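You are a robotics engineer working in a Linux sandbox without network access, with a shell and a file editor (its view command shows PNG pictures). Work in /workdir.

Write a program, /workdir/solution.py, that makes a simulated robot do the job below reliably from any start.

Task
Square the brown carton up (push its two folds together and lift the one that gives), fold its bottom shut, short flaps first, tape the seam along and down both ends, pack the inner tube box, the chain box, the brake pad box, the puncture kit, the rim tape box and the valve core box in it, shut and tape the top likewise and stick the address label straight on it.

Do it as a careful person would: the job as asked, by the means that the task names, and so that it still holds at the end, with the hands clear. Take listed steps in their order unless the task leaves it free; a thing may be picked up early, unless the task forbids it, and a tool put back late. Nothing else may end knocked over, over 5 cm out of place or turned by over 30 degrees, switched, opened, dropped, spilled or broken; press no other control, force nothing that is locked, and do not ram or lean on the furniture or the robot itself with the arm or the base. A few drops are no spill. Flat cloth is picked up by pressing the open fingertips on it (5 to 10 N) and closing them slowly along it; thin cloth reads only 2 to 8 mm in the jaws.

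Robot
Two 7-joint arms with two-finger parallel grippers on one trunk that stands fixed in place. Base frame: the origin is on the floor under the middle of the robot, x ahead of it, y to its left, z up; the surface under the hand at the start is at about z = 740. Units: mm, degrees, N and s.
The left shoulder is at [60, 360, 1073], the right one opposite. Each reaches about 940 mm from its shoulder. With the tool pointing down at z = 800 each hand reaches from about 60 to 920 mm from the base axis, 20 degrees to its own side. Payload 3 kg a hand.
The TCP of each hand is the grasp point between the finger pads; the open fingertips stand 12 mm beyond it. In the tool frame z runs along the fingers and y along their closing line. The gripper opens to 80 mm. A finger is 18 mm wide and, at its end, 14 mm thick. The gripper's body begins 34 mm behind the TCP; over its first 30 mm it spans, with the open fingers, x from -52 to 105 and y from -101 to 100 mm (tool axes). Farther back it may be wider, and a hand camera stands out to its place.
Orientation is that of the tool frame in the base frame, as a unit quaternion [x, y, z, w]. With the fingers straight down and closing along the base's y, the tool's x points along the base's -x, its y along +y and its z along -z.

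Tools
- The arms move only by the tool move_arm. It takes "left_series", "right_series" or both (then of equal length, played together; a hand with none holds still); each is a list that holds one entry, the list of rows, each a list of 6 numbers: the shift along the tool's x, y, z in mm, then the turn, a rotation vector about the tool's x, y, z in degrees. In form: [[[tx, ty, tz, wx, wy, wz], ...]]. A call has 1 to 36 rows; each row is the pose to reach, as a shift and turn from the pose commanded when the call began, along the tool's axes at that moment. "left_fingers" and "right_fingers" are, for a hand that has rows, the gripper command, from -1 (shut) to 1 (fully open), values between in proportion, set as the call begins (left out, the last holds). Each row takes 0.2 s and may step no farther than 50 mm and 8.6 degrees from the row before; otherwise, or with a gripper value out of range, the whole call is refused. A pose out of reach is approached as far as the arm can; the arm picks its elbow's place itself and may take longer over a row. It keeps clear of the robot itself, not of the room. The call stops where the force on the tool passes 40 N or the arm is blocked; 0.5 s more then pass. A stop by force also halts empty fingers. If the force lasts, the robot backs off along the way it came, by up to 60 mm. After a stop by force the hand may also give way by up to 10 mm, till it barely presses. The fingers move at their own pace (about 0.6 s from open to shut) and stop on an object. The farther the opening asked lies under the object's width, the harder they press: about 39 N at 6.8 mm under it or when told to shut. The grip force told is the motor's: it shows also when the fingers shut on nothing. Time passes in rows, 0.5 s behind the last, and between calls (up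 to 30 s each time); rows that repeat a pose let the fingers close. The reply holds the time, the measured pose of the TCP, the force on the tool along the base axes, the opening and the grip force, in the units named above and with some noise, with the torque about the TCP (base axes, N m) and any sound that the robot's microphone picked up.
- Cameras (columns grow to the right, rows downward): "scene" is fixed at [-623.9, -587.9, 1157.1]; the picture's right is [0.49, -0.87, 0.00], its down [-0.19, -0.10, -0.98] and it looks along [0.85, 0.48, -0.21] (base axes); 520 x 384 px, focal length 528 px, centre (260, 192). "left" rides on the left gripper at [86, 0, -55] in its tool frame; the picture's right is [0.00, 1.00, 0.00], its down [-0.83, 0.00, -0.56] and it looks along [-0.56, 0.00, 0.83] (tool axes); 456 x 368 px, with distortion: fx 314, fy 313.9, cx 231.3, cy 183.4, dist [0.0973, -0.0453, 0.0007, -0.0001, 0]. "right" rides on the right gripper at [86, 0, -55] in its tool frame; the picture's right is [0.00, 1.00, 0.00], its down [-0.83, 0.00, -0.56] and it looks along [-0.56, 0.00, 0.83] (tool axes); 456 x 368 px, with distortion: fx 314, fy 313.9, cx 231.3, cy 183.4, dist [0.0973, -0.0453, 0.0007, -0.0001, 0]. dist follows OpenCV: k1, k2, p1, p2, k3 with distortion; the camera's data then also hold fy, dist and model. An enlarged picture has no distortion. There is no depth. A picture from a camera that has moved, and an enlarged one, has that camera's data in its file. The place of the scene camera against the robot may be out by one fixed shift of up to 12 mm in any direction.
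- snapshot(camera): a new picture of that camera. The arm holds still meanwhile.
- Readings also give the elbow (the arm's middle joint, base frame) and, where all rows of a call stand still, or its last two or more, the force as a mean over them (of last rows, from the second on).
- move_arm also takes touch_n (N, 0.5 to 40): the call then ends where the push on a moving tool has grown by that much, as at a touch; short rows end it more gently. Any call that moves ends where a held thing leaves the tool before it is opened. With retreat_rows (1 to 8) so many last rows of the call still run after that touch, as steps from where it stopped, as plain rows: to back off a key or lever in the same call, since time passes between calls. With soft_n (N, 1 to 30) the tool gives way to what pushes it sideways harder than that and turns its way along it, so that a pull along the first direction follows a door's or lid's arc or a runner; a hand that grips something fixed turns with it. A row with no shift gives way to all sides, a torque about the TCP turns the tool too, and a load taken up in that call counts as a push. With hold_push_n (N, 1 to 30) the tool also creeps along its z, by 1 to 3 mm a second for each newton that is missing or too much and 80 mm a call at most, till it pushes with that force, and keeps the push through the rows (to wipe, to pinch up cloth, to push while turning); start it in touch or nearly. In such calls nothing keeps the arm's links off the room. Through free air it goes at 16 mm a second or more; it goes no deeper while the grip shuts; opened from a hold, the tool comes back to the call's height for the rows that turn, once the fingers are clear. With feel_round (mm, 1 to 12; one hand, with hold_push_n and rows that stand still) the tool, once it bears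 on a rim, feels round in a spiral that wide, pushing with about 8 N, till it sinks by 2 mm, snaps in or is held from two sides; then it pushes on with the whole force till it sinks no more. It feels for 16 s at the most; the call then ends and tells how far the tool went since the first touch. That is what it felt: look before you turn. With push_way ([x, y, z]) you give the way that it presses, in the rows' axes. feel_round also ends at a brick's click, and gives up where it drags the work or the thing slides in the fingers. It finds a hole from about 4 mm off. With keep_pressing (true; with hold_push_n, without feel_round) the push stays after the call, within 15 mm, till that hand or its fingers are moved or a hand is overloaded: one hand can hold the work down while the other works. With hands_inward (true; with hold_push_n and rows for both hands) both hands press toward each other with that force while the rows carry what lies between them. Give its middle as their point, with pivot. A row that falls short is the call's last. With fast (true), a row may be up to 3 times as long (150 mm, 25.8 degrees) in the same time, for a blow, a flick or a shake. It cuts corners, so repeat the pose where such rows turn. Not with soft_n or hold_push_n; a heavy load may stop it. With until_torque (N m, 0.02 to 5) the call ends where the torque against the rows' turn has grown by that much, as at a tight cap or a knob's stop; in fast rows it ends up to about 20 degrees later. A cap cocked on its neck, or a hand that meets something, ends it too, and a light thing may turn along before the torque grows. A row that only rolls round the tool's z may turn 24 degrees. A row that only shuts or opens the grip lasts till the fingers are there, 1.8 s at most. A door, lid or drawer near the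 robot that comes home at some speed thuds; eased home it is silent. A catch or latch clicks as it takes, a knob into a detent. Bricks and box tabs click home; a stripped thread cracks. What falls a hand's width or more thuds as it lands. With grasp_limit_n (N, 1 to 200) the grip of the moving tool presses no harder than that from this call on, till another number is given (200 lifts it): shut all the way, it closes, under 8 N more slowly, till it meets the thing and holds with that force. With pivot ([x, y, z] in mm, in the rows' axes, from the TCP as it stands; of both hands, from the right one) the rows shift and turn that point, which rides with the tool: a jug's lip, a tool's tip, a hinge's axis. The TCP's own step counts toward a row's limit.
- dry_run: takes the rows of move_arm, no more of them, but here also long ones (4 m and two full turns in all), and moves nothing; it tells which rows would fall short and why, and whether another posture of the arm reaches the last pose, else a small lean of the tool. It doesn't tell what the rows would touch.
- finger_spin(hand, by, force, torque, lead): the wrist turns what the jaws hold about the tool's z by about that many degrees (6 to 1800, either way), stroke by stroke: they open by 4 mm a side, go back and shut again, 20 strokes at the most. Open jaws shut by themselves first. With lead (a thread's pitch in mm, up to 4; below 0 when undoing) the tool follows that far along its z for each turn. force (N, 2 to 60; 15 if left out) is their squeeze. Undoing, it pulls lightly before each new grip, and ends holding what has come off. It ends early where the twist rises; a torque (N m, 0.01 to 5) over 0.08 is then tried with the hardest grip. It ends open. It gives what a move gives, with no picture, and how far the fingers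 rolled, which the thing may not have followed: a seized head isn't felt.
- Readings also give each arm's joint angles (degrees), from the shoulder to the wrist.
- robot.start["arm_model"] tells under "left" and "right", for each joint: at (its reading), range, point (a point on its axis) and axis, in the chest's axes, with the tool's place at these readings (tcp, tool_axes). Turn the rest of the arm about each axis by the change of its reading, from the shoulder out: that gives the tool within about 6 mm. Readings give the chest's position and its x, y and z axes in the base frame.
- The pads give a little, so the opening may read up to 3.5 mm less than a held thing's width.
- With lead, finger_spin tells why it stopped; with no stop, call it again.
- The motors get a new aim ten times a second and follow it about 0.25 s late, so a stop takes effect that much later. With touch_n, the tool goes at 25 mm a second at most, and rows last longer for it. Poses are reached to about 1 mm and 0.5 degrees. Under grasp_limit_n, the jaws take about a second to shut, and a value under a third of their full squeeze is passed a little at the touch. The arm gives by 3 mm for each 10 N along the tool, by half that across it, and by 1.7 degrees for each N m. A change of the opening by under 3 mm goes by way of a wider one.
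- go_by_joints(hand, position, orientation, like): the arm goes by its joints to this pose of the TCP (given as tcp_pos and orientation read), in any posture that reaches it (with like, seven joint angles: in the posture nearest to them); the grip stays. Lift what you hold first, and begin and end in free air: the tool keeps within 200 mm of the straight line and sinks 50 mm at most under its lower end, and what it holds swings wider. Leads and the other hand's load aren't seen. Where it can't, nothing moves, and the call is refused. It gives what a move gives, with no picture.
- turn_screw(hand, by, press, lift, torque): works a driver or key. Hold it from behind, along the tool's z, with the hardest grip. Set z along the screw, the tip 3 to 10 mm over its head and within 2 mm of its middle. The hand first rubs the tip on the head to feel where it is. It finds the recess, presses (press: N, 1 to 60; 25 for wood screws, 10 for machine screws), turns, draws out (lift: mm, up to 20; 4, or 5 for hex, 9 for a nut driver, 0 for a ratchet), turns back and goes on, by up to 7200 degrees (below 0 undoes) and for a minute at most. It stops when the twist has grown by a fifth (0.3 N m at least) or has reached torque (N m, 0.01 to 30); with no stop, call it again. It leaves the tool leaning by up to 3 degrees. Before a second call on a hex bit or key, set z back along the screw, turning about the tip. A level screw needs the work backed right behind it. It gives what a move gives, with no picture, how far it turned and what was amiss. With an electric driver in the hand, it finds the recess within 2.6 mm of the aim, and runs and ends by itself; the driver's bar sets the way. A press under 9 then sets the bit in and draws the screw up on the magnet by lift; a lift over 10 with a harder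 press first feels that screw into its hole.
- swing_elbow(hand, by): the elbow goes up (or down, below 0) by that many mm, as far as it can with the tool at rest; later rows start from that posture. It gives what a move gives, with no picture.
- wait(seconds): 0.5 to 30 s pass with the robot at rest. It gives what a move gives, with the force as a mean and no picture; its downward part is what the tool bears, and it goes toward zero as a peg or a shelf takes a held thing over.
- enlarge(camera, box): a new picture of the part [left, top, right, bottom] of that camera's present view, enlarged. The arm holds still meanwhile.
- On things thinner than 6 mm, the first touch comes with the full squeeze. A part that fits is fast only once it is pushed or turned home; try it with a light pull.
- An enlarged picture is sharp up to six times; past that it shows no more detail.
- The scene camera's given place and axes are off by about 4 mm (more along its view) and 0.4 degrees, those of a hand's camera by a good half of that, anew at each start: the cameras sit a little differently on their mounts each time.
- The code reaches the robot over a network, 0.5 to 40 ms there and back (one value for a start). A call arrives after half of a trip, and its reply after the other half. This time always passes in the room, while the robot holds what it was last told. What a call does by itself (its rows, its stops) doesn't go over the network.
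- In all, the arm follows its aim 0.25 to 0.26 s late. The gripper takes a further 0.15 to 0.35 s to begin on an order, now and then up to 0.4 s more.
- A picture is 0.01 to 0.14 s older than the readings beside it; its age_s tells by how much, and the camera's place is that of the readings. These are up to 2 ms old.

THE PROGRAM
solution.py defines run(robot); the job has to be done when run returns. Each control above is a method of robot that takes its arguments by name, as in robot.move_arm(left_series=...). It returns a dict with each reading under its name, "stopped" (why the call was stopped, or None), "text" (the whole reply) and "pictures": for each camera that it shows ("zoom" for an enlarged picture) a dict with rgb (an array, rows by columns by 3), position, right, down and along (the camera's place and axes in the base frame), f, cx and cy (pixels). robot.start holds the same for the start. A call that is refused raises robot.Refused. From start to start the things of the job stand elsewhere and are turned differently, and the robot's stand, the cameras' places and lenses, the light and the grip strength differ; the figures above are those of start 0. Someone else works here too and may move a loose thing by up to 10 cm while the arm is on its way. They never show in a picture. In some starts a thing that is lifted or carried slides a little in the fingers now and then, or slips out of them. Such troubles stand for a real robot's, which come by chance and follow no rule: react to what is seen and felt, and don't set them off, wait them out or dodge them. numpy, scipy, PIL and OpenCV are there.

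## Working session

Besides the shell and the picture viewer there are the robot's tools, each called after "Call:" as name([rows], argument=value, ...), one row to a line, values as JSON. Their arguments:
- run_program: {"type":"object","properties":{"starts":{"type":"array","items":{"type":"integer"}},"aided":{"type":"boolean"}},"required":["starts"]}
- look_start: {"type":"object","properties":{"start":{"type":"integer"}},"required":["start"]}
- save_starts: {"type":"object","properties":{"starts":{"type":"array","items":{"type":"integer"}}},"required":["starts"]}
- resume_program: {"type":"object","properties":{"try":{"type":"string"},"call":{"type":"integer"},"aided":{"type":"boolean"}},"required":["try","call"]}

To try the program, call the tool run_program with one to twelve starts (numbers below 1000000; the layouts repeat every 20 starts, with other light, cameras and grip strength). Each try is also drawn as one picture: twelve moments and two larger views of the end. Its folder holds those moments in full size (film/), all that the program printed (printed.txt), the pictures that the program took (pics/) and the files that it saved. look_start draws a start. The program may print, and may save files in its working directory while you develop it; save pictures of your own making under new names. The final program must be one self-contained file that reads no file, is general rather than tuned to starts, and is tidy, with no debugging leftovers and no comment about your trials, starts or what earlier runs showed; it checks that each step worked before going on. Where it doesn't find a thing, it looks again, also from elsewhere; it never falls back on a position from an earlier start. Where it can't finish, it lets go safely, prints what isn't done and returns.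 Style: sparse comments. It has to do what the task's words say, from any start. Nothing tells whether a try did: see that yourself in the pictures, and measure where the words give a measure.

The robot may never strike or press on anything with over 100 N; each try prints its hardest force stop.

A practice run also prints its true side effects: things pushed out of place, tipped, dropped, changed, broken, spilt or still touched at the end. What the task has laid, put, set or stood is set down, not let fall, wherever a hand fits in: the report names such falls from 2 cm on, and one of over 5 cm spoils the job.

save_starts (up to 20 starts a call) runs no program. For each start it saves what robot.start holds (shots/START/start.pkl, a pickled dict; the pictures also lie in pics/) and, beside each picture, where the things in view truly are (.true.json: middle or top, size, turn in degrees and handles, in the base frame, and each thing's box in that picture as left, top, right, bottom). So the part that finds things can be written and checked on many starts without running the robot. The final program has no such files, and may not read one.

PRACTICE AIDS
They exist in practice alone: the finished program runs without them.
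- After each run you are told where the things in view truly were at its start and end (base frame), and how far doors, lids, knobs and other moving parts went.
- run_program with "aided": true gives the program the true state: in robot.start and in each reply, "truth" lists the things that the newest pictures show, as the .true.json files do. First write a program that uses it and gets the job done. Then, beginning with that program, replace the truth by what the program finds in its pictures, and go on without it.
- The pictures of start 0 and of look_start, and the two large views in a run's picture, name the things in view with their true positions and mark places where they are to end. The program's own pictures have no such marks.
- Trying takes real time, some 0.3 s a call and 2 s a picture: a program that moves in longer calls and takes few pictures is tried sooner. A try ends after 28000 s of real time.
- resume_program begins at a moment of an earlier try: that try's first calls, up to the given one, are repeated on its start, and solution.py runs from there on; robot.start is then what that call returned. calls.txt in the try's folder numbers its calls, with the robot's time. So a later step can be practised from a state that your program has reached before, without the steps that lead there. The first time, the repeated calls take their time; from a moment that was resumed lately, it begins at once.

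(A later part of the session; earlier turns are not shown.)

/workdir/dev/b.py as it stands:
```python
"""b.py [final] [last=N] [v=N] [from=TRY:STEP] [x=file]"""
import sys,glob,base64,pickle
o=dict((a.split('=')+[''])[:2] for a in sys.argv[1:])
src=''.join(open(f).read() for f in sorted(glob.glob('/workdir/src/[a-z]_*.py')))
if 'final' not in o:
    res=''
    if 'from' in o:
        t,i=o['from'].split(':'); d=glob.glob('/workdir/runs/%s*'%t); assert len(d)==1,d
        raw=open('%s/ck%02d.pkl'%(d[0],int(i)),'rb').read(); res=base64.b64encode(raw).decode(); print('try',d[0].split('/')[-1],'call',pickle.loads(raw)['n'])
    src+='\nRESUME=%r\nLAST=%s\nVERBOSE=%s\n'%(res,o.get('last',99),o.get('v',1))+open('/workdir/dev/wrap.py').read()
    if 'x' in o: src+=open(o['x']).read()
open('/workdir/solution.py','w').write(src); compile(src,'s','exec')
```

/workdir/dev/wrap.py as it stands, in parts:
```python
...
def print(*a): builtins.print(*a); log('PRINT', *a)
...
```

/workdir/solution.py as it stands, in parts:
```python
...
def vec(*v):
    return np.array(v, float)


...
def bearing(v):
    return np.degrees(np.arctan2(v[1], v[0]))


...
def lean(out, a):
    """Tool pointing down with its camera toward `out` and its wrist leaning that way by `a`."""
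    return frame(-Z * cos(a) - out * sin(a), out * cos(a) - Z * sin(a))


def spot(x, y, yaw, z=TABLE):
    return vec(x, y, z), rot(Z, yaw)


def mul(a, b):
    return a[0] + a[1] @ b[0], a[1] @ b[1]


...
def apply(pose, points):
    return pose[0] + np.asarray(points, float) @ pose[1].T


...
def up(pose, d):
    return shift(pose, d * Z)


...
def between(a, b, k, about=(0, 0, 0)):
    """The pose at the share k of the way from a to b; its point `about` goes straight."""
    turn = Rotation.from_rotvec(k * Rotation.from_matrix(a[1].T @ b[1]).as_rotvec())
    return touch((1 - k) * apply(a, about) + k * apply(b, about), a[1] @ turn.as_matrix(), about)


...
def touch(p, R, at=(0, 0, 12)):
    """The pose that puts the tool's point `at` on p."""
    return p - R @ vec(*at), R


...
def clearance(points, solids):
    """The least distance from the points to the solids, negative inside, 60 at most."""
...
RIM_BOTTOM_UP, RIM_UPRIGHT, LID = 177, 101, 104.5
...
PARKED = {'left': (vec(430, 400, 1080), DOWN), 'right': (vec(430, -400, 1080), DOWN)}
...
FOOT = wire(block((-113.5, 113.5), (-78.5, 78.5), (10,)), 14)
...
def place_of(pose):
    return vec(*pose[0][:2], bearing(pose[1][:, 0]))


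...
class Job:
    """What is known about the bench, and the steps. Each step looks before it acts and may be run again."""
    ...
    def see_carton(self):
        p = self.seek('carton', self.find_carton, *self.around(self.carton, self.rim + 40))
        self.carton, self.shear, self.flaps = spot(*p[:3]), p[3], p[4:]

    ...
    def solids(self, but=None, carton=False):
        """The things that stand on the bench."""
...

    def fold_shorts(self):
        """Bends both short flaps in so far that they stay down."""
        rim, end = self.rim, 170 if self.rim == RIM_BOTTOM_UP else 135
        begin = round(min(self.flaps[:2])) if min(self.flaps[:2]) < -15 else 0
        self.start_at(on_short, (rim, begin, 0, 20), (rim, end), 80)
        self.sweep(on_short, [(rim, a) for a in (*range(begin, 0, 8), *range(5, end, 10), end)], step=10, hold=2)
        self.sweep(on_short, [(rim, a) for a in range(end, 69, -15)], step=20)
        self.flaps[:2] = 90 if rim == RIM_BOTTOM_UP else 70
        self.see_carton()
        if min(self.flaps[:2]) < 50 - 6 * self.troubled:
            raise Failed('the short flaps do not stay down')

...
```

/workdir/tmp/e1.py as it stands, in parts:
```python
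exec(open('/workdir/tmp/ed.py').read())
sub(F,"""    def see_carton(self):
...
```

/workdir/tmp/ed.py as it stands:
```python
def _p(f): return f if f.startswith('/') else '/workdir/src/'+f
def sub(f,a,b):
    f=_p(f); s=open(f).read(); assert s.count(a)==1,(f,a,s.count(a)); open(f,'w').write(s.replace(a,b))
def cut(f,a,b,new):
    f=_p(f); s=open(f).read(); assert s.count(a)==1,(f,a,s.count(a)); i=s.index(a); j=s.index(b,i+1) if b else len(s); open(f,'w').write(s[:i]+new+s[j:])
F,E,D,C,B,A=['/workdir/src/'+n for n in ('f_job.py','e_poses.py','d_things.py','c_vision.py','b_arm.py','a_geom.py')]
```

View /workdir/tmp/m.png

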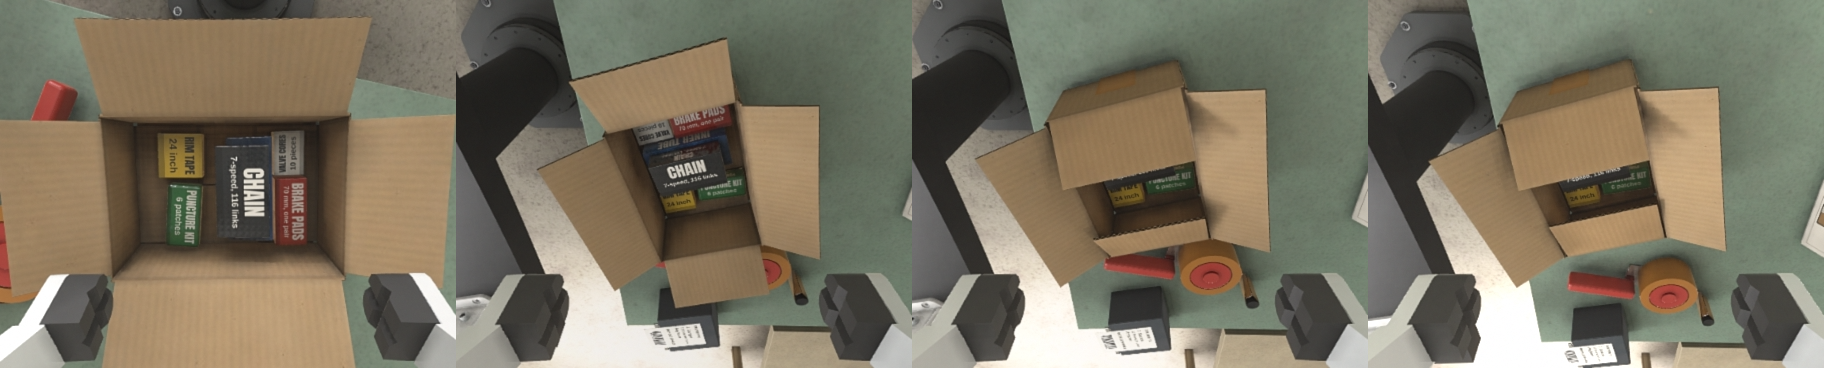

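Call:
run_program(starts=[544,574])

```text
start 544: the program ran to its end; ended at 669 s after 394 calls; force stops 0; side effects: none; picture: runs/102_start544/film.png
truly, at the start (base frame, mm): brown carton middle [404.0, 204.0, 742.0], turned -82.0 degrees; inner tube box middle [377.0, 395.0, 761.0], turned 9.0 degrees; brown carton inside top [360.0, 198.0, 818.0], turned -82.0 degrees; chain box middle [406.0, 530.0, 754.0], turned -107.0 degrees; brake pad box middle [512.0, 382.0, 755.0], turned 7.0 degrees; puncture kit middle [612.0, 189.0, 751.0], turned 119.0 degrees; rim tape box middle [594.0, 298.0, 752.0], turned -118.0 degrees; valve core box middle [692.0, 466.0, 752.0], turned -10.0 degrees; address label middle [488.0, -325.0, 815.0], turned -84.0 degrees; sprocket spacer middle [553.0, 605.0, 755.0], turned -90.0 degrees; brown carton back top flap middle [512.0, 67.0, 751.0], turned to 0.0 degrees (shut 90.0, open 0.0); brown carton back wall middle [424.0, 55.0, 751.0], turned to 178.0 degrees (shut 90.0, open 0.0); red tape gun middle [483.0, -126.0, 769.0], turned 5.0 degrees; twelve-tooth sprocket middle [563.0, 690.0, 756.0], turned -90.0 degrees; sprocket spacer middle [628.0, 605.0, 755.0], turned -90.0 degrees; brown carton back bottom flap middle [336.0, 44.0, 751.0], turned to 0.0 degrees (shut 90.0, open 0.0)
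truly, at the end (base frame, mm): brown carton middle [426.0, 61.0, 792.0], turned -74.0 degrees; inner tube box middle [357.0, 33.0, 765.0], turned 18.0 degrees; chain box middle [355.0, 39.0, 800.0], turned -163.0 degrees; brake pad box middle [368.0, 99.0, 762.0], turned 21.0 degrees; puncture kit middle [400.0, -4.0, 758.0], turned -165.0 degrees; rim tape box middle [341.0, -28.0, 759.0], turned -72.0 degrees; valve core box middle [301.0, 80.0, 759.0], turned 17.0 degrees; address label middle [488.0, -325.0, 815.0], turned -84.0 degrees; brown carton right top flap middle [393.0, -101.0, 856.0], turned to -63.7 degrees (shut 90.0, open 0.0); brown carton left top flap middle [312.0, 181.0, 855.0], turned to -66.2 degrees (shut 90.0, open 0.0); brown carton back top flap middle [247.0, 9.0, 862.0], turned to -60.6 degrees (shut 90.0, open 0.0); brown carton front top flap middle [459.0, 70.0, 861.0], turned to -62.3 degrees (shut 90.0, open 0.0); brown carton right wall middle [383.0, -68.0, 792.0], turned to 89.6 degrees (shut 90.0, open 0.0); brown carton left wall middle [322.0, 147.0, 792.0], turned to 89.6 degrees (shut 90.0, open 0.0); brown carton back wall middle [279.0, 18.0, 793.0], turned to 90.4 degrees (shut 90.0, open 0.0); red tape gun middle [479.0, -127.0, 769.0], turned 5.0 degrees
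truly, parts that move: brown carton back top flap turns from 90 (shut) to 0 (open) degrees: 0 at the start, -117.1 to 2.2 on the way, -60.6 at the end; brown carton back wall turns from 90 (shut) to 0 (open) degrees: 178 at the start, 46.1 to 178 on the way, 90.4 at the end; brown carton back bottom flap turns from 90 (shut) to 0 (open) degrees: 0 at the start, 0 to 90.3 on the way, 89.9 at the end; brown carton left wall turns from 90 (shut) to 0 (open) degrees: 2 at the start, 2 to 133.9 on the way, 89.6 at the end; brown carton left bottom flap turns from 90 (shut) to 0 (open) degrees: 0 at the start, 0 to 165.1 on the way, 89.8 at the end; brown carton left top flap turns from 90 (shut) to 0 (open) degrees: 0 at the start, -126.5 to 0 on the way, -66.2 at the end; brown carton front bottom flap turns from 90 (shut) to 0 (open) degrees: 0 at the start, 0 to 90.3 on the way, 90.1 at the end; brown carton front top flap turns from 90 (shut) to 0 (open) degrees: 0 at the start, -117.4 to 1.1 on the way, -62.3 at the end
pack the puncture kit: the carton is no longer where it was
fold the short top flaps: the left hand fell short of a pose
fold the short top flaps: the left hand fell short of a pose
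fold the short top flaps: the left hand fell short of a pose
fold the short top flaps: the left hand fell short of a pose
fold the short top flaps: the left hand fell short of a pose
fold the short top flaps: the left hand fell short of a pose
fold the short top flaps: the left hand fell short of a pose
Stopped, because the left hand fell short of a pose. Not done: fold the short top flaps; fold the long top flaps; tape the top; stick the label on; press the label down; have the label on straight

start 574: the program ran to its end; ended at 844 s after 495 calls; force stops 1, the hardest at 40 N; side effects: none; picture: runs/102_start574/film.png
truly, at the start (base frame, mm): brown carton middle [424.0, -19.0, 742.0], turned -77.0 degrees; inner tube box middle [407.0, 175.0, 761.0], turned -11.0 degrees; brown carton inside top [381.0, -29.0, 818.0], turned -77.0 degrees; chain box middle [387.0, 321.0, 754.0], turned 130.0 degrees; brake pad box middle [624.0, 62.0, 755.0], turned 67.0 degrees; puncture kit middle [565.0, 217.0, 751.0], turned -171.0 degrees; rim tape box middle [662.0, 174.0, 752.0], turned 118.0 degrees; valve core box middle [661.0, 323.0, 752.0], turned -150.0 degrees; address label middle [473.0, -501.0, 815.0], turned -103.0 degrees; brown carton back top flap middle [544.0, -145.0, 751.0], turned to 0.0 degrees (shut 90.0, open 0.0); brown carton back wall middle [458.0, -165.0, 751.0], turned to 178.0 degrees (shut 90.0, open 0.0); brown carton right wall middle [466.0, -199.0, 744.0], turned to 2.0 degrees (shut 90.0, open 0.0); brown carton front top flap middle [511.0, 1.0, 742.0], turned to 0.0 degrees (shut 90.0, open 0.0); red tape gun middle [518.0, -326.0, 769.0], turned 10.0 degrees; brown carton left top flap middle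 [499.0, 35.0, 748.0], turned to 0.0 degrees (shut 90.0, open 0.0); brown carton back bottom flap middle [371.0, -185.0, 751.0], turned to 0.0 degrees (shut 90.0, open 0.0)
truly, at the end (base frame, mm): brown carton middle [491.0, -6.0, 792.0], turned -161.0 degrees; address label middle [487.0, 41.0, 845.0], turned -69.0 degrees; brown carton front top flap middle [479.0, 30.0, 843.0], turned to 90.2 degrees (shut 90.0, open 0.0); brown carton back top flap middle [454.0, 103.0, 843.0], turned to 90.2 degrees (shut 90.0, open 0.0); brown carton right top flap middle [397.0, 42.0, 839.0], turned to 89.9 degrees (shut 90.0, open 0.0); brown carton left top flap middle [536.0, 90.0, 839.0], turned to 89.9 degrees (shut 90.0, open 0.0); brown carton back wall middle [441.0, 139.0, 792.0], turned to 90.0 degrees (shut 90.0, open 0.0); brown carton right wall middle [360.0, 30.0, 792.0], turned to 90.0 degrees (shut 90.0, open 0.0); brown carton left wall middle [572.0, 103.0, 792.0], turned to 90.0 degrees (shut 90.0, open 0.0); red tape gun middle [521.0, -333.0, 769.0], turned 10.0 degrees; sprocket spacer middle [603.0, 405.0, 755.0], turned -90.0 degrees; sprocket spacer middle [678.0, 405.0, 755.0], turned -90.0 degrees
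truly, parts that move: brown carton back top flap turns from 90 (shut) to 0 (open) degrees: 0 at the start, -118.7 to 90.3 on the way, 90.2 at the end; brown carton back wall turns from 90 (shut) to 0 (open) degrees: 178 at the start, 47.9 to 178 on the way, 90 at the end; brown carton right wall turns from 90 (shut) to 0 (open) degrees: 2 at the start, 2 to 132.1 on the way, 90 at the end; brown carton front top flap turns from 90 (shut) to 0 (open) degrees: 0 at the start, -115.5 to 90.6 on the way, 90.2 at the end; brown carton left top flap turns from 90 (shut) to 0 (open) degrees: 0 at the start, -121.4 to 130.4 on the way, 89.9 at the end; brown carton back bottom flap turns from 90 (shut) to 0 (open) degrees: 0 at the start, 0 to 90.3 on the way, 90 at the end; brown carton right bottom flap turns from 90 (shut) to 0 (open) degrees: -0 at the start, -0 to 162 on the way, 89.7 at the end; brown carton left wall turns from 90 (shut) to 0 (open) degrees: 2 at the start, 2 to 132.1 on the way, 90 at the end
square the carton: stopped in row 19 (left hand): the force on the tool passed its limit at 40 N (the readings are from after the stop); the commanded pose is now the measured one
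pack the brake pad box: stopped in row 5 (left hand): the held thing left the tool; the commanded pose is now the measured one
The carton is packed, taped and labelled.
```

```bash
cd /workdir; cp solution.py tmp/final_102.py; stat -c '%y %n' runs/102*/solution.py runs/102*/film.png runs/102*/pics/002* runs/101*/film.png runs/101_start540/pics/002*png | cut -c12-19,36-; grep -n "def in_flap" -A12 src/e_poses.py; grep -n "def flap_frame" -A10 src/*.py; grep -n "def on_end" -A8 src/e_poses.py; grep -n "def on_shorts" -A5 src/e_poses.py; grep -n "^def lean\|^def touch\|^def frame" -A5 src/*.py
```

```text
20:32:27 runs/102_start544/solution.py
20:32:27 runs/102_start574/solution.py
00:00:00 runs/102_start544/film.png
00:00:00 runs/102_start574/film.png
00:00:00 runs/102_start544/pics/002_left.json
00:00:00 runs/102_start544/pics/002_left.png
00:00:00 runs/102_start574/pics/002_left.json
00:00:00 runs/102_start574/pics/002_left.png
00:00:00 runs/101_start540/film.png
00:00:00 runs/101_start541/film.png
00:00:00 runs/101_start543/film.png
00:00:00 runs/101_start544/film.png
00:00:00 runs/101_start546/film.png
00:00:00 runs/101_start547/film.png
00:00:00 runs/101_start550/film.png
00:00:00 runs/101_start553/film.png
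00:00:00 runs/101_start557/film.png
00:00:00 runs/101_start558/film.png
00:00:00 runs/101_start540/pics/002_left.png
88:def in_flap(side, kind, a, off=0):
89-    """Both fingers on the inner face of a top flap that is bent outward by a."""
90-    hinge, out, along, face = flap_frame(kind, side, RIM_UPRIGHT, -a)
91-    p = hinge + (HINGE[kind][3] - 20) * along - off * face
92-    return rest(lean(out, np.interp(a, (0, 40), (27, 15))), -27, 27, p, -face)
93-
94-
95-def on_shorts(dz):
96-    return rest(lean(Y, 8), -40, 40, vec(0, 48, RIM_UPRIGHT - 0.5 + dz), Z)
97-
98-
99-def on_seam(rim, dz):
100-    return touch(vec(-60, 0, rim + 3.5 + dz), lean(X, 0))
src/d_things.py:60:def flap_frame(kind, side, rim, a):
src/d_things.py-61-    """Hinge point, outward, along the flap and out of its outer face, for a flap folded inward by a."""
src/d_things.py-62-    axis, offset, drop = HINGE[kind][:3]
src/d_things.py-63-    out = side * axis
src/d_things.py-64-    return out * offset + (rim + drop) * Z, out, Z * cos(a) - out * sin(a), out * cos(a) + Z * sin(a)
src/d_things.py-65-
src/d_things.py-66-
src/d_things.py-67-FLAPS = (('short', 1), ('short', -1), ('long', 1), ('long', -1))
src/d_things.py-68-
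src/d_things.py-69-
src/d_things.py-70-def carton_model(rim):
63:def on_end(side, press, height, tilt):
64-    edge = -9 if tilt < 90 else 9
65-    return touch(vec(side * (113.5 - press), 0, height - edge), lean(side * X, tilt), (edge, 0, 12))
66-
67-
68-def on_short(side, rim, a, off=0, away=0):
69-    """One finger on the outer face of a short flap that is folded inward by a."""
70-    hinge, out, along, face = flap_frame('short', side, rim, a)
71-    tilt = np.interp(a, (130, 170), (15, 5))
95:def on_shorts(dz):
96-    return rest(lean(Y, 8), -40, 40, vec(0, 48, RIM_UPRIGHT - 0.5 + dz), Z)
97-
98-
99-def on_seam(rim, dz):
100-    return touch(vec(-60, 0, rim + 3.5 + dz), lean(X, 0))
src/a_geom.py:79:def frame(z, x):
src/a_geom.py-80-    z = unit(z)
src/a_geom.py-81-    x = unit(x - z * (x @ z))
src/a_geom.py-82-    return np.column_stack([x, skew(z) @ x, z])
src/a_geom.py-83-
src/a_geom.py-84-
src/a_geom.py:85:def lean(out, a):
src/a_geom.py-86-    """Tool pointing down with its camera toward `out` and its wrist leaning that way by `a`."""
src/a_geom.py-87-    return frame(-Z * cos(a) - out * sin(a), out * cos(a) - Z * sin(a))
src/a_geom.py-88-
src/a_geom.py-89-
src/a_geom.py-90-def spot(x, y, yaw, z=TABLE):
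--
src/a_geom.py:142:def touch(p, R, at=(0, 0, 12)):
src/a_geom.py-143-    """The pose that puts the tool's point `at` on p."""
src/a_geom.py-144-    return p - R @ vec(*at), R
src/a_geom.py-145-
src/a_geom.py-146-
src/a_geom.py-147-def rest(R, y0, y1, p, n):
```

```bash
cd /workdir && python3 - <<'E'
exec(open('/workdir/tmp/ed.py').read())
sub(F,"""    def fold_shorts(self):
        \"\"\"Bends both short flaps in so far that they stay down.\"\"\"
""","""    def push_away(self):
        \"\"\"Pushes the open carton straight and farther from the robot, with the fingers inside its far wall.\"\"\"
        goal = spot(*apply(self.carton, -70 * Y)[:2], 90)
        if clearance(apply(goal, FOOT), self.solids()) > 20:
            inside = touch(vec(0, -64, RIM_UPRIGHT - 15), lean(Y, 0))
            way = [mul(between(self.carton, goal, k), inside) for k in np.linspace(-0.2, 1, 7)]
            self.bot.travel(up(way[0], 80), PARKED['right'], gaps=80)
            self.bot.move(left=[*way, way[-2], up(way[-2], 110)], step=8)
            self.carton = goal
            self.see_carton()

    def fold_shorts(self):
        \"\"\"Bends both short flaps in so far that they stay down.\"\"\"
        if self.troubled in (2, 4) and self.rim == RIM_UPRIGHT and max(self.flaps) < -30:
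            self.push_away()
""")
E
python3 dev/b.py final; awk 'length>120' solution.py | wc -l; python3 - <<'E'
exec(open('/workdir/solution.py').read())
class B:
    def travel(s,*a,**k): print('travel',np.round(a[0][0]))
    def move(s,left,**k): print([(*np.round(p[0]).astype(int).tolist(),round(bearing(p[1][:,0]))) for p in left])
j=Job.__new__(Job); j.bot=B(); j.carton=spot(352,40,106); j.goods={}; j.gun=vec(620,-165,5,0,0); j.label=vec(488,-325,6); j.leaflet=None; j.see_carton=lambda:print(np.round(place_of(j.carton)))
j.push_away()
E
```

```text
0
```

```bash
cd /workdir && python3 - <<'E'
exec(open('/workdir/tmp/ed.py').read())
sub(F,"""-70 * Y)[:2], 90)
        if clearance(apply(goal, FOOT), self.solids()) > 20:""","""-60 * Y)[:2], 90)
        if clearance(apply(goal, FOOT), self.solids()) > 3:""")
E
python3 dev/b.py final; python3 - <<'E'
exec(open('/workdir/solution.py').read())
class B:
    def travel(s,*a,**k): print('travel',np.round(a[0][0]))
    def move(s,left,**k): print([(*np.round(p[0]).astype(int).tolist(),round(bearing(p[1][:,0]))) for p in left])
j=Job.__new__(Job); j.bot=B(); j.carton=spot(352,40,106); j.goods={}; j.gun=vec(620,-165,5,0,0); j.label=vec(488,-325,6); j.leaflet=None; j.see_carton=lambda:print(np.round(place_of(j.carton)))
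j.push_away()
E
cp solution.py tmp/final_103.py
```

```text
travel [401.  58. 918.]
[(401, 58, 838, -161), (414, 58, 838, -164), (426, 57, 838, -167), (438, 57, 838, -170), (450, 57, 838, -174), (462, 57, 838, -177), (474, 57, 838, 180), (462, 57, 838, -177), (462, 57, 948, -177)]
[410.  57.  90.]
```

Call:
run_program(starts=[544,580,581,582,583,584,585,586,587,588,589])

```text
start 544: the program ran to its end; ended at 873 s after 505 calls; force stops 0; side effects: none; picture: runs/103_start544/film.png
truly, at the start (base frame, mm): brown carton middle [404.0, 204.0, 742.0], turned -82.0 degrees; inner tube box middle [377.0, 395.0, 761.0], turned 9.0 degrees; brown carton inside top [360.0, 198.0, 818.0], turned -82.0 degrees; chain box middle [406.0, 530.0, 754.0], turned -107.0 degrees; brake pad box middle [512.0, 382.0, 755.0], turned 7.0 degrees; puncture kit middle [612.0, 189.0, 751.0], turned 119.0 degrees; rim tape box middle [594.0, 298.0, 752.0], turned -118.0 degrees; valve core box middle [692.0, 466.0, 752.0], turned -10.0 degrees; address label middle [488.0, -325.0, 815.0], turned -84.0 degrees; sprocket spacer middle [553.0, 605.0, 755.0], turned -90.0 degrees; brown carton back top flap middle [512.0, 67.0, 751.0], turned to 0.0 degrees (shut 90.0, open 0.0); brown carton back wall middle [424.0, 55.0, 751.0], turned to 178.0 degrees (shut 90.0, open 0.0); red tape gun middle [483.0, -126.0, 769.0], turned 5.0 degrees; twelve-tooth sprocket middle [563.0, 690.0, 756.0], turned -90.0 degrees; sprocket spacer middle [628.0, 605.0, 755.0], turned -90.0 degrees; brown carton back bottom flap middle [336.0, 44.0, 751.0], turned to 0.0 degrees (shut 90.0, open 0.0)
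truly, at the end (base frame, mm): brown carton middle [514.0, 105.0, 792.0], turned -163.0 degrees; address label middle [507.0, 145.0, 845.0], turned -73.0 degrees; brown carton back top flap middle [478.0, 215.0, 843.0], turned to 90.2 degrees (shut 90.0, open 0.0); brown carton front top flap middle [503.0, 141.0, 843.0], turned to 90.2 degrees (shut 90.0, open 0.0); brown carton left top flap middle [561.0, 199.0, 839.0], turned to 89.9 degrees (shut 90.0, open 0.0); brown carton right top flap middle [420.0, 157.0, 839.0], turned to 89.9 degrees (shut 90.0, open 0.0); brown carton back wall middle [467.0, 251.0, 792.0], turned to 90.9 degrees (shut 90.0, open 0.0); brown carton left wall middle [598.0, 210.0, 792.0], turned to 89.1 degrees (shut 90.0, open 0.0); brown carton right wall middle [383.0, 146.0, 792.0], turned to 89.1 degrees (shut 90.0, open 0.0); red tape gun middle [476.0, -127.0, 769.0], turned 4.0 degrees; brown carton back bottom flap middle [478.0, 215.0, 742.0], turned to 90.0 degrees (shut 90.0, open 0.0); leaflet middle [787.0, 151.0, 873.0], turned -94.0 degrees; sprocket spacer middle [553.0, 605.0, 755.0], turned -90.0 degrees
truly, parts that move: brown carton back top flap turns from 90 (shut) to 0 (open) degrees: 0 at the start, -116.5 to 90.3 on the way, 90.2 at the end; brown carton back wall turns from 90 (shut) to 0 (open) degrees: 178 at the start, 46.2 to 178 on the way, 90.9 at the end; brown carton back bottom flap turns from 90 (shut) to 0 (open) degrees: 0 at the start, 0 to 90.2 on the way, 90 at the end; brown carton left wall turns from 90 (shut) to 0 (open) degrees: 2 at the start, 2 to 133.8 on the way, 89.1 at the end; brown carton left bottom flap turns from 90 (shut) to 0 (open) degrees: 0 at the start, 0 to 166.1 on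 the way, 89.7 at the end; brown carton left top flap turns from 90 (shut) to 0 (open) degrees: 0 at the start, -124.9 to 130.4 on the way, 89.9 at the end; brown carton front bottom flap turns from 90 (shut) to 0 (open) degrees: 0 at the start, 0 to 90.3 on the way, 90 at the end; brown carton front top flap turns from 90 (shut) to 0 (open) degrees: 0 at the start, -118.8 to 90.7 on the way, 90.2 at the end
pack the puncture kit: the carton is no longer where it was
fold the short top flaps: the left hand fell short of a pose
fold the short top flaps: the left hand fell short of a pose
The carton is packed, taped and labelled.

start 580: the program ran to its end; ended at 800 s after 470 calls; force stops 0; side effects: none; picture: runs/103_start580/film.png
truly, at the start (base frame, mm): brown carton middle [389.0, 147.0, 742.0], turned -82.0 degrees; inner tube box middle [421.0, 313.0, 761.0], turned 8.0 degrees; brown carton inside top [345.0, 141.0, 818.0], turned -82.0 degrees; chain box middle [358.0, 434.0, 754.0], turned 53.0 degrees; brake pad box middle [566.0, 285.0, 755.0], turned 120.0 degrees; puncture kit middle [524.0, 440.0, 751.0], turned -152.0 degrees; rim tape box middle [671.0, 271.0, 752.0], turned 128.0 degrees; valve core box middle [679.0, 371.0, 752.0], turned 153.0 degrees; address label middle [441.0, -360.0, 815.0], turned -85.0 degrees; brown carton back top flap middle [499.0, 12.0, 751.0], turned to 0.0 degrees (shut 90.0, open 0.0); brown carton back wall middle [411.0, -1.0, 751.0], turned to 178.0 degrees (shut 90.0, open 0.0); red tape gun middle [495.0, -196.0, 769.0], turned -3.0 degrees; brown carton front top flap middle [477.0, 160.0, 742.0], turned to 0.0 degrees (shut 90.0, open 0.0); brown carton left top flap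 middle [468.0, 195.0, 748.0], turned to 0.0 degrees (shut 90.0, open 0.0); sprocket spacer middle [603.0, 555.0, 755.0], turned -90.0 degrees; brown carton back bottom flap middle [323.0, -14.0, 751.0], turned to 0.0 degrees (shut 90.0, open 0.0)
truly, at the end (base frame, mm): brown carton middle [512.0, 101.0, 792.0], turned -164.0 degrees; address label middle [508.0, 146.0, 845.0], turned -73.0 degrees; brown carton back top flap middle [476.0, 211.0, 843.0], turned to 90.2 degrees (shut 90.0, open 0.0); brown carton front top flap middle [502.0, 138.0, 843.0], turned to 90.3 degrees (shut 90.0, open 0.0); brown carton left top flap middle [560.0, 194.0, 839.0], turned to 89.9 degrees (shut 90.0, open 0.0); brown carton right top flap middle [418.0, 155.0, 839.0], turned to 89.9 degrees (shut 90.0, open 0.0); brown carton back wall middle [466.0, 248.0, 792.0], turned to 91.7 degrees (shut 90.0, open 0.0); brown carton left wall middle [597.0, 206.0, 792.0], turned to 88.3 degrees (shut 90.0, open 0.0); brown carton right wall middle [382.0, 143.0, 792.0], turned to 88.3 degrees (shut 90.0, open 0.0); red tape gun middle [494.0, -204.0, 769.0], turned -2.0 degrees; sprocket spacer middle [603.0, 555.0, 755.0], turned -90.0 degrees
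truly, parts that move: brown carton back top flap turns from 90 (shut) to 0 (open) degrees: 0 at the start, -118.6 to 90.3 on the way, 90.2 at the end; brown carton back wall turns from 90 (shut) to 0 (open) degrees: 178 at the start, 45 to 178 on the way, 91.7 at the end; brown carton front top flap turns from 90 (shut) to 0 (open) degrees: 0 at the start, -119 to 90.5 on the way, 90.3 at the end; brown carton left top flap turns from 90 (shut) to 0 (open) degrees: 0 at the start, -129.5 to 134.5 on the way, 89.9 at the end; brown carton back bottom flap turns from 90 (shut) to 0 (open) degrees: 0 at the start, 0 to 90.3 on the way, 90 at the end; brown carton left wall turns from 90 (shut) to 0 (open) degrees: 2 at the start, 2 to 135 on the way, 88.3 at the end; brown carton left bottom flap turns from 90 (shut) to 0 (open) degrees: 0 at the start, 0 to 165.4 on the way, 89.7 at the end; brown carton front bottom flap turns from 90 (shut) to 0 (open) degrees: 0 at the start, -0.3 to 90.3 on the way, 90 at the end
The carton is packed, taped and labelled.

start 581: the program ran to its end; ended at 812 s after 470 calls; force stops 0; side effects: none; picture: runs/103_start581/film.png
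truly, at the start (base frame, mm): brown carton middle [501.0, -10.0, 742.0], turned -74.0 degrees; inner tube box middle [402.0, 184.0, 761.0], turned 5.0 degrees; brown carton inside top [458.0, -22.0, 818.0], turned -74.0 degrees; chain box middle [365.0, 295.0, 754.0], turned 157.0 degrees; brake pad box middle [528.0, 175.0, 755.0], turned -5.0 degrees; puncture kit middle [511.0, 277.0, 751.0], turned -67.0 degrees; rim tape box middle [669.0, 108.0, 752.0], turned -6.0 degrees; valve core box middle [762.0, 182.0, 752.0], turned -117.0 degrees; address label middle [470.0, -504.0, 815.0], turned -99.0 degrees; brown carton back top flap middle [627.0, -130.0, 751.0], turned to 0.0 degrees (shut 90.0, open 0.0); red tape gun middle [546.0, -327.0, 769.0], turned 2.0 degrees; brown carton back wall middle [542.0, -154.0, 751.0], turned to 178.0 degrees (shut 90.0, open 0.0); brown carton right bottom flap middle [470.0, -211.0, 744.0], turned to -0.0 degrees (shut 90.0, open 0.0); brown carton back bottom flap middle [457.0, -179.0, 751.0], turned to 0.0 degrees (shut 90.0, open 0.0); sprocket spacer middle [603.0, 405.0, 755.0], turned -90.0 degrees; brown carton front top flap middle [586.0, 15.0, 742.0], turned to 0.0 degrees (shut 90.0, open 0.0)
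truly, at the end (base frame, mm): brown carton middle [554.0, -53.0, 792.0], turned -162.0 degrees; address label middle [548.0, -7.0, 845.0], turned -72.0 degrees; brown carton front top flap middle [542.0, -16.0, 843.0], turned to 90.2 degrees (shut 90.0, open 0.0); brown carton back top flap middle [519.0, 57.0, 843.0], turned to 90.1 degrees (shut 90.0, open 0.0); brown carton right top flap middle [461.0, -2.0, 839.0], turned to 89.9 degrees (shut 90.0, open 0.0); brown carton left top flap middle [601.0, 43.0, 839.0], turned to 89.9 degrees (shut 90.0, open 0.0); brown carton back wall middle [508.0, 94.0, 792.0], turned to 89.8 degrees (shut 90.0, open 0.0); brown carton right wall middle [424.0, -14.0, 792.0], turned to 90.2 degrees (shut 90.0, open 0.0); brown carton left wall middle [637.0, 55.0, 792.0], turned to 90.2 degrees (shut 90.0, open 0.0); red tape gun middle [548.0, -326.0, 769.0], turned 0.0 degrees; sprocket spacer middle [603.0, 405.0, 755.0], turned -90.0 degrees; sprocket spacer middle [678.0, 405.0, 755.0], turned -90.0 degrees
truly, parts that move: brown carton back top flap turns from 90 (shut) to 0 (open) degrees: 0 at the start, -116.7 to 90.3 on the way, 90.1 at the end; brown carton back wall turns from 90 (shut) to 0 (open) degrees: 178 at the start, 45.3 to 178 on the way, 89.8 at the end; brown carton right bottom flap turns from 90 (shut) to 0 (open) degrees: -0 at the start, -0 to 163 on the way, 89.7 at the end; brown carton back bottom flap turns from 90 (shut) to 0 (open) degrees: 0 at the start, 0 to 90.3 on the way, 90 at the end; brown carton front top flap turns from 90 (shut) to 0 (open) degrees: 0 at the start, -116.3 to 90.3 on the way, 90.2 at the end; brown carton left top flap turns from 90 (shut) to 0 (open) degrees: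 0 at the start, -128.7 to 133.9 on the way, 89.9 at the end; brown carton left wall turns from 90 (shut) to 0 (open) degrees: 2 at the start, 2 to 134.7 on the way, 90.2 at the end; brown carton left bottom flap turns from 90 (shut) to 0 (open) degrees: 0 at the start, 0 to 163.8 on the way, 89.7 at the end
The carton is packed, taped and labelled.

start 582: the program ran to its end; ended at 849 s after 529 calls; force stops 0; side effects: tape gun is still touched; picture: runs/103_start582/film.png
truly, at the start (base frame, mm): brown carton middle [423.0, 100.0, 742.0], turned -90.0 degrees; inner tube box middle [420.0, 412.0, 761.0], turned 117.0 degrees; brown carton inside top [378.0, 100.0, 818.0], turned -90.0 degrees; chain box middle [314.0, 415.0, 754.0], turned 84.0 degrees; brake pad box middle [600.0, 31.0, 755.0], turned -131.0 degrees; puncture kit middle [638.0, 167.0, 751.0], turned -103.0 degrees; rim tape box middle [671.0, 353.0, 752.0], turned 76.0 degrees; valve core box middle [512.0, 381.0, 752.0], turned -127.0 degrees; address label middle [423.0, -410.0, 815.0], turned -90.0 degrees; leaflet middle [787.0, 25.0, 873.0], turned -90.0 degrees; brown carton back top flap middle [512.0, -50.0, 751.0], turned to 0.0 degrees (shut 90.0, open 0.0); sprocket spacer middle [553.0, 505.0, 755.0], turned -90.0 degrees; brown carton front top flap middle [512.0, 100.0, 742.0], turned to 0.0 degrees (shut 90.0, open 0.0); sprocket spacer middle [628.0, 505.0, 755.0], turned -90.0 degrees; brown carton left top flap middle [508.0, 135.0, 748.0], turned to 0.0 degrees (shut 90.0, open 0.0); brown carton back wall middle [423.0, -50.0, 751.0], turned to 178.0 degrees (shut 90.0, open 0.0)
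truly, at the end (base frame, mm): brown carton middle [515.0, 106.0, 792.0], turned -162.0 degrees; chain box middle [489.0, 175.0, 799.0], turned -72.0 degrees; address label middle [423.0, -410.0, 815.0], turned -90.0 degrees; red tape gun middle [313.0, -38.0, 971.0], turned -15.0 degrees; brown carton right top flap middle [420.0, 157.0, 839.0], turned to 90.0 degrees (shut 90.0, open 0.0); brown carton right wall middle [383.0, 145.0, 792.0], turned to 88.6 degrees (shut 90.0, open 0.0); brown carton back top flap middle [477.0, 215.0, 843.0], turned to 90.3 degrees (shut 90.0, open 0.0); brown carton front top flap middle [503.0, 143.0, 843.0], turned to 90.2 degrees (shut 90.0, open 0.0); brown carton left top flap middle [560.0, 201.0, 839.0], turned to 90.0 degrees (shut 90.0, open 0.0); brown carton back wall middle [465.0, 252.0, 792.0], turned to 91.4 degrees (shut 90.0, open 0.0); brown carton left wall middle [597.0, 213.0, 792.0], turned to 88.6 degrees (shut 90.0, open 0.0)
truly, parts that move: brown carton back top flap turns from 90 (shut) to 0 (open) degrees: 0 at the start, -119.2 to 90.3 on the way, 90.3 at the end; brown carton front top flap turns from 90 (shut) to 0 (open) degrees: 0 at the start, -115 to 90.5 on the way, 90.2 at the end; brown carton left top flap turns from 90 (shut) to 0 (open) degrees: 0 at the start, -128.3 to 120.5 on the way, 90 at the end; brown carton back wall turns from 90 (shut) to 0 (open) degrees: 178 at the start, 45.9 to 178 on the way, 91.4 at the end; brown carton left wall turns from 90 (shut) to 0 (open) degrees: 2 at the start, 2 to 134.1 on the way, 88.6 at the end; brown carton left bottom flap turns from 90 (shut) to 0 (open) degrees: 0 at the start, 0 to 162.3 on the way, 89.7 at the end; brown carton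 right top flap turns from 90 (shut) to 0 (open) degrees: -0 at the start, -121.3 to 128.8 on the way, 90 at the end; brown carton back bottom flap turns from 90 (shut) to 0 (open) degrees: 0 at the start, 0 to 90.2 on the way, 90 at the end
pack the puncture kit: stopped in row 8 (left hand): the held thing left the tool; the commanded pose is now the measured one
tape the top: stopped in row 12 (right hand): the held thing left the tool; the commanded pose is now the measured one
tape the top: the right hand fell short of a pose
tape the top: the right hand fell short of a pose
tape the top: the right hand fell short of a pose
tape the top: the right hand fell short of a pose
tape the top: the right hand fell short of a pose
tape the top: the right hand fell short of a pose
Stopped, because the right hand fell short of a pose. Not done: tape the top; stick the label on; press the label down; have the label on straight

start 583: the program ran to its end; ended at 800 s after 470 calls; force stops 0; side effects: none; picture: runs/103_start583/film.png
truly, at the start (base frame, mm): brown carton middle [477.0, 198.0, 742.0], turned -87.0 degrees; inner tube box middle [482.0, 362.0, 761.0], turned 4.0 degrees; brown carton inside top [432.0, 196.0, 818.0], turned -87.0 degrees; chain box middle [464.0, 495.0, 754.0], turned 89.0 degrees; brake pad box middle [741.0, 302.0, 755.0], turned -36.0 degrees; puncture kit middle [718.0, 463.0, 751.0], turned 20.0 degrees; rim tape box middle [586.0, 462.0, 752.0], turned 34.0 degrees; valve core box middle [612.0, 377.0, 752.0], turned 158.0 degrees; address label middle [470.0, -314.0, 815.0], turned -80.0 degrees; brown carton back bottom flap middle [395.0, 44.0, 751.0], turned to 0.0 degrees (shut 90.0, open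 0.0); brown carton back wall middle [484.0, 48.0, 751.0], turned to 178.0 degrees (shut 90.0, open 0.0); brown carton right bottom flap middle [401.0, 9.0, 744.0], turned to -0.0 degrees (shut 90.0, open 0.0); brown carton front bottom flap middle [388.0, 194.0, 742.0], turned to 0.0 degrees (shut 90.0, open 0.0); brown carton back top flap middle [572.0, 52.0, 751.0], turned to 0.0 degrees (shut 90.0, open 0.0); brown carton left bottom flap middle [390.0, 229.0, 748.0], turned to 0.0 degrees (shut 90.0, open 0.0); brown carton left wall middle [475.0, 233.0, 748.0], turned to 2.0 degrees (shut 90.0, open 0.0)
truly, at the end (base frame, mm): brown carton middle [519.0, 102.0, 792.0], turned -162.0 degrees; address label middle [514.0, 137.0, 845.0], turned -74.0 degrees; brown carton back top flap middle [482.0, 212.0, 843.0], turned to 90.1 degrees (shut 90.0, open 0.0); brown carton front top flap middle [507.0, 139.0, 843.0], turned to 90.2 degrees (shut 90.0, open 0.0); brown carton left top flap middle [565.0, 197.0, 839.0], turned to 89.9 degrees (shut 90.0, open 0.0); brown carton right top flap middle [424.0, 154.0, 839.0], turned to 89.9 degrees (shut 90.0, open 0.0); brown carton back wall middle [471.0, 248.0, 792.0], turned to 90.8 degrees (shut 90.0, open 0.0); brown carton left wall middle [601.0, 209.0, 792.0], turned to 89.2 degrees (shut 90.0, open 0.0); brown carton right wall middle [388.0, 142.0, 792.0], turned to 89.2 degrees (shut 90.0, open 0.0); red tape gun middle [582.0, -144.0, 769.0], turned -10.0 degrees
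truly, parts that move: brown carton back bottom flap turns from 90 (shut) to 0 (open) degrees: 0 at the start, 0 to 90.2 on the way, 90 at the end; brown carton back wall turns from 90 (shut) to 0 (open) degrees: 178 at the start, 46.2 to 178 on the way, 90.8 at the end; brown carton right bottom flap turns from 90 (shut) to 0 (open) degrees: -0 at the start, -0 to 158.7 on the way, 89.7 at the end; brown carton front bottom flap turns from 90 (shut) to 0 (open) degrees: 0 at the start, 0 to 90.3 on the way, 90 at the end; brown carton back top flap turns from 90 (shut) to 0 (open) degrees: 0 at the start, -115.3 to 90.3 on the way, 90.1 at the end; brown carton left bottom flap turns from 90 (shut) to 0 (open) degrees: 0 at the start, 0 to 163.2 on the way, 89.7 at the end; brown carton left wall turns from 90 (shut) to 0 (open) degrees: 2 at the start, 2 to 133.8 on the way, 89.2 at the end; brown carton left top flap turns from 90 (shut) to 0 (open) degrees: 0 at the start, -120 to 130.1 on the way, 89.9 at the end
The carton is packed, taped and labelled.

start 584: the program ran to its end; ended at 777 s after 458 calls; force stops 0; side effects: none; picture: runs/103_start584/film.png
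truly, at the start (base frame, mm): brown carton middle [404.0, 204.0, 742.0], turned -82.0 degrees; inner tube box middle [377.0, 395.0, 761.0], turned 9.0 degrees; brown carton inside top [360.0, 198.0, 818.0], turned -82.0 degrees; chain box middle [406.0, 530.0, 754.0], turned -107.0 degrees; brake pad box middle [512.0, 382.0, 755.0], turned 7.0 degrees; puncture kit middle [612.0, 189.0, 751.0], turned 119.0 degrees; rim tape box middle [594.0, 298.0, 752.0], turned -118.0 degrees; valve core box middle [692.0, 466.0, 752.0], turned -10.0 degrees; address label middle [488.0, -325.0, 815.0], turned -84.0 degrees; sprocket spacer middle [553.0, 605.0, 755.0], turned -90.0 degrees; brown carton back top flap middle [512.0, 67.0, 751.0], turned to 0.0 degrees (shut 90.0, open 0.0); brown carton back wall middle [424.0, 55.0, 751.0], turned to 178.0 degrees (shut 90.0, open 0.0); red tape gun middle [483.0, -126.0, 769.0], turned 5.0 degrees; sprocket spacer middle [628.0, 605.0, 755.0], turned -90.0 degrees; brown carton back bottom flap middle [336.0, 44.0, 751.0], turned to 0.0 degrees (shut 90.0, open 0.0); twelve-tooth sprocket middle [563.0, 690.0, 756.0], turned -90.0 degrees
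truly, at the end (base frame, mm): brown carton middle [511.0, 106.0, 792.0], turned -164.0 degrees; address label middle [501.0, 146.0, 845.0], turned -74.0 degrees; brown carton back top flap middle [476.0, 216.0, 843.0], turned to 90.2 degrees (shut 90.0, open 0.0); brown carton front top flap middle [501.0, 143.0, 843.0], turned to 90.2 degrees (shut 90.0, open 0.0); brown carton left top flap middle [559.0, 199.0, 839.0], turned to 89.9 degrees (shut 90.0, open 0.0); brown carton right top flap middle [417.0, 160.0, 839.0], turned to 89.9 degrees (shut 90.0, open 0.0); brown carton back wall middle [465.0, 252.0, 792.0], turned to 91.5 degrees (shut 90.0, open 0.0); brown carton left wall middle [596.0, 210.0, 792.0], turned to 88.5 degrees (shut 90.0, open 0.0); brown carton right wall middle [381.0, 148.0, 792.0], turned to 88.5 degrees (shut 90.0, open 0.0); red tape gun middle [481.0, -128.0, 769.0], turned 4.0 degrees; brown carton back bottom flap middle [476.0, 216.0, 742.0], turned to 90.0 degrees (shut 90.0, open 0.0); leaflet middle [787.0, 151.0, 873.0], turned -94.0 degrees; sprocket spacer middle [553.0, 605.0, 755.0], turned -90.0 degrees
truly, parts that move: brown carton back top flap turns from 90 (shut) to 0 (open) degrees: 0 at the start, -116.8 to 90.3 on the way, 90.2 at the end; brown carton back wall turns from 90 (shut) to 0 (open) degrees: 178 at the start, 45.7 to 178 on the way, 91.5 at the end; brown carton back bottom flap turns from 90 (shut) to 0 (open) degrees: 0 at the start, 0 to 90.3 on the way, 90 at the end; brown carton left wall turns from 90 (shut) to 0 (open) degrees: 2 at the start, 2 to 134.3 on the way, 88.5 at the end; brown carton left bottom flap turns from 90 (shut) to 0 (open) degrees: 0 at the start, 0 to 167.3 on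 the way, 89.7 at the end; brown carton left top flap turns from 90 (shut) to 0 (open) degrees: 0 at the start, -125.7 to 132.8 on the way, 89.9 at the end; brown carton front bottom flap turns from 90 (shut) to 0 (open) degrees: 0 at the start, 0 to 90.3 on the way, 90 at the end; brown carton front top flap turns from 90 (shut) to 0 (open) degrees: 0 at the start, -117 to 90.3 on the way, 90.2 at the end
The carton is packed, taped and labelled.

start 585: the program ran to its end; ended at 931 s after 553 calls; force stops 1, the hardest at 40 N; side effects: none; picture: runs/103_start585/film.png
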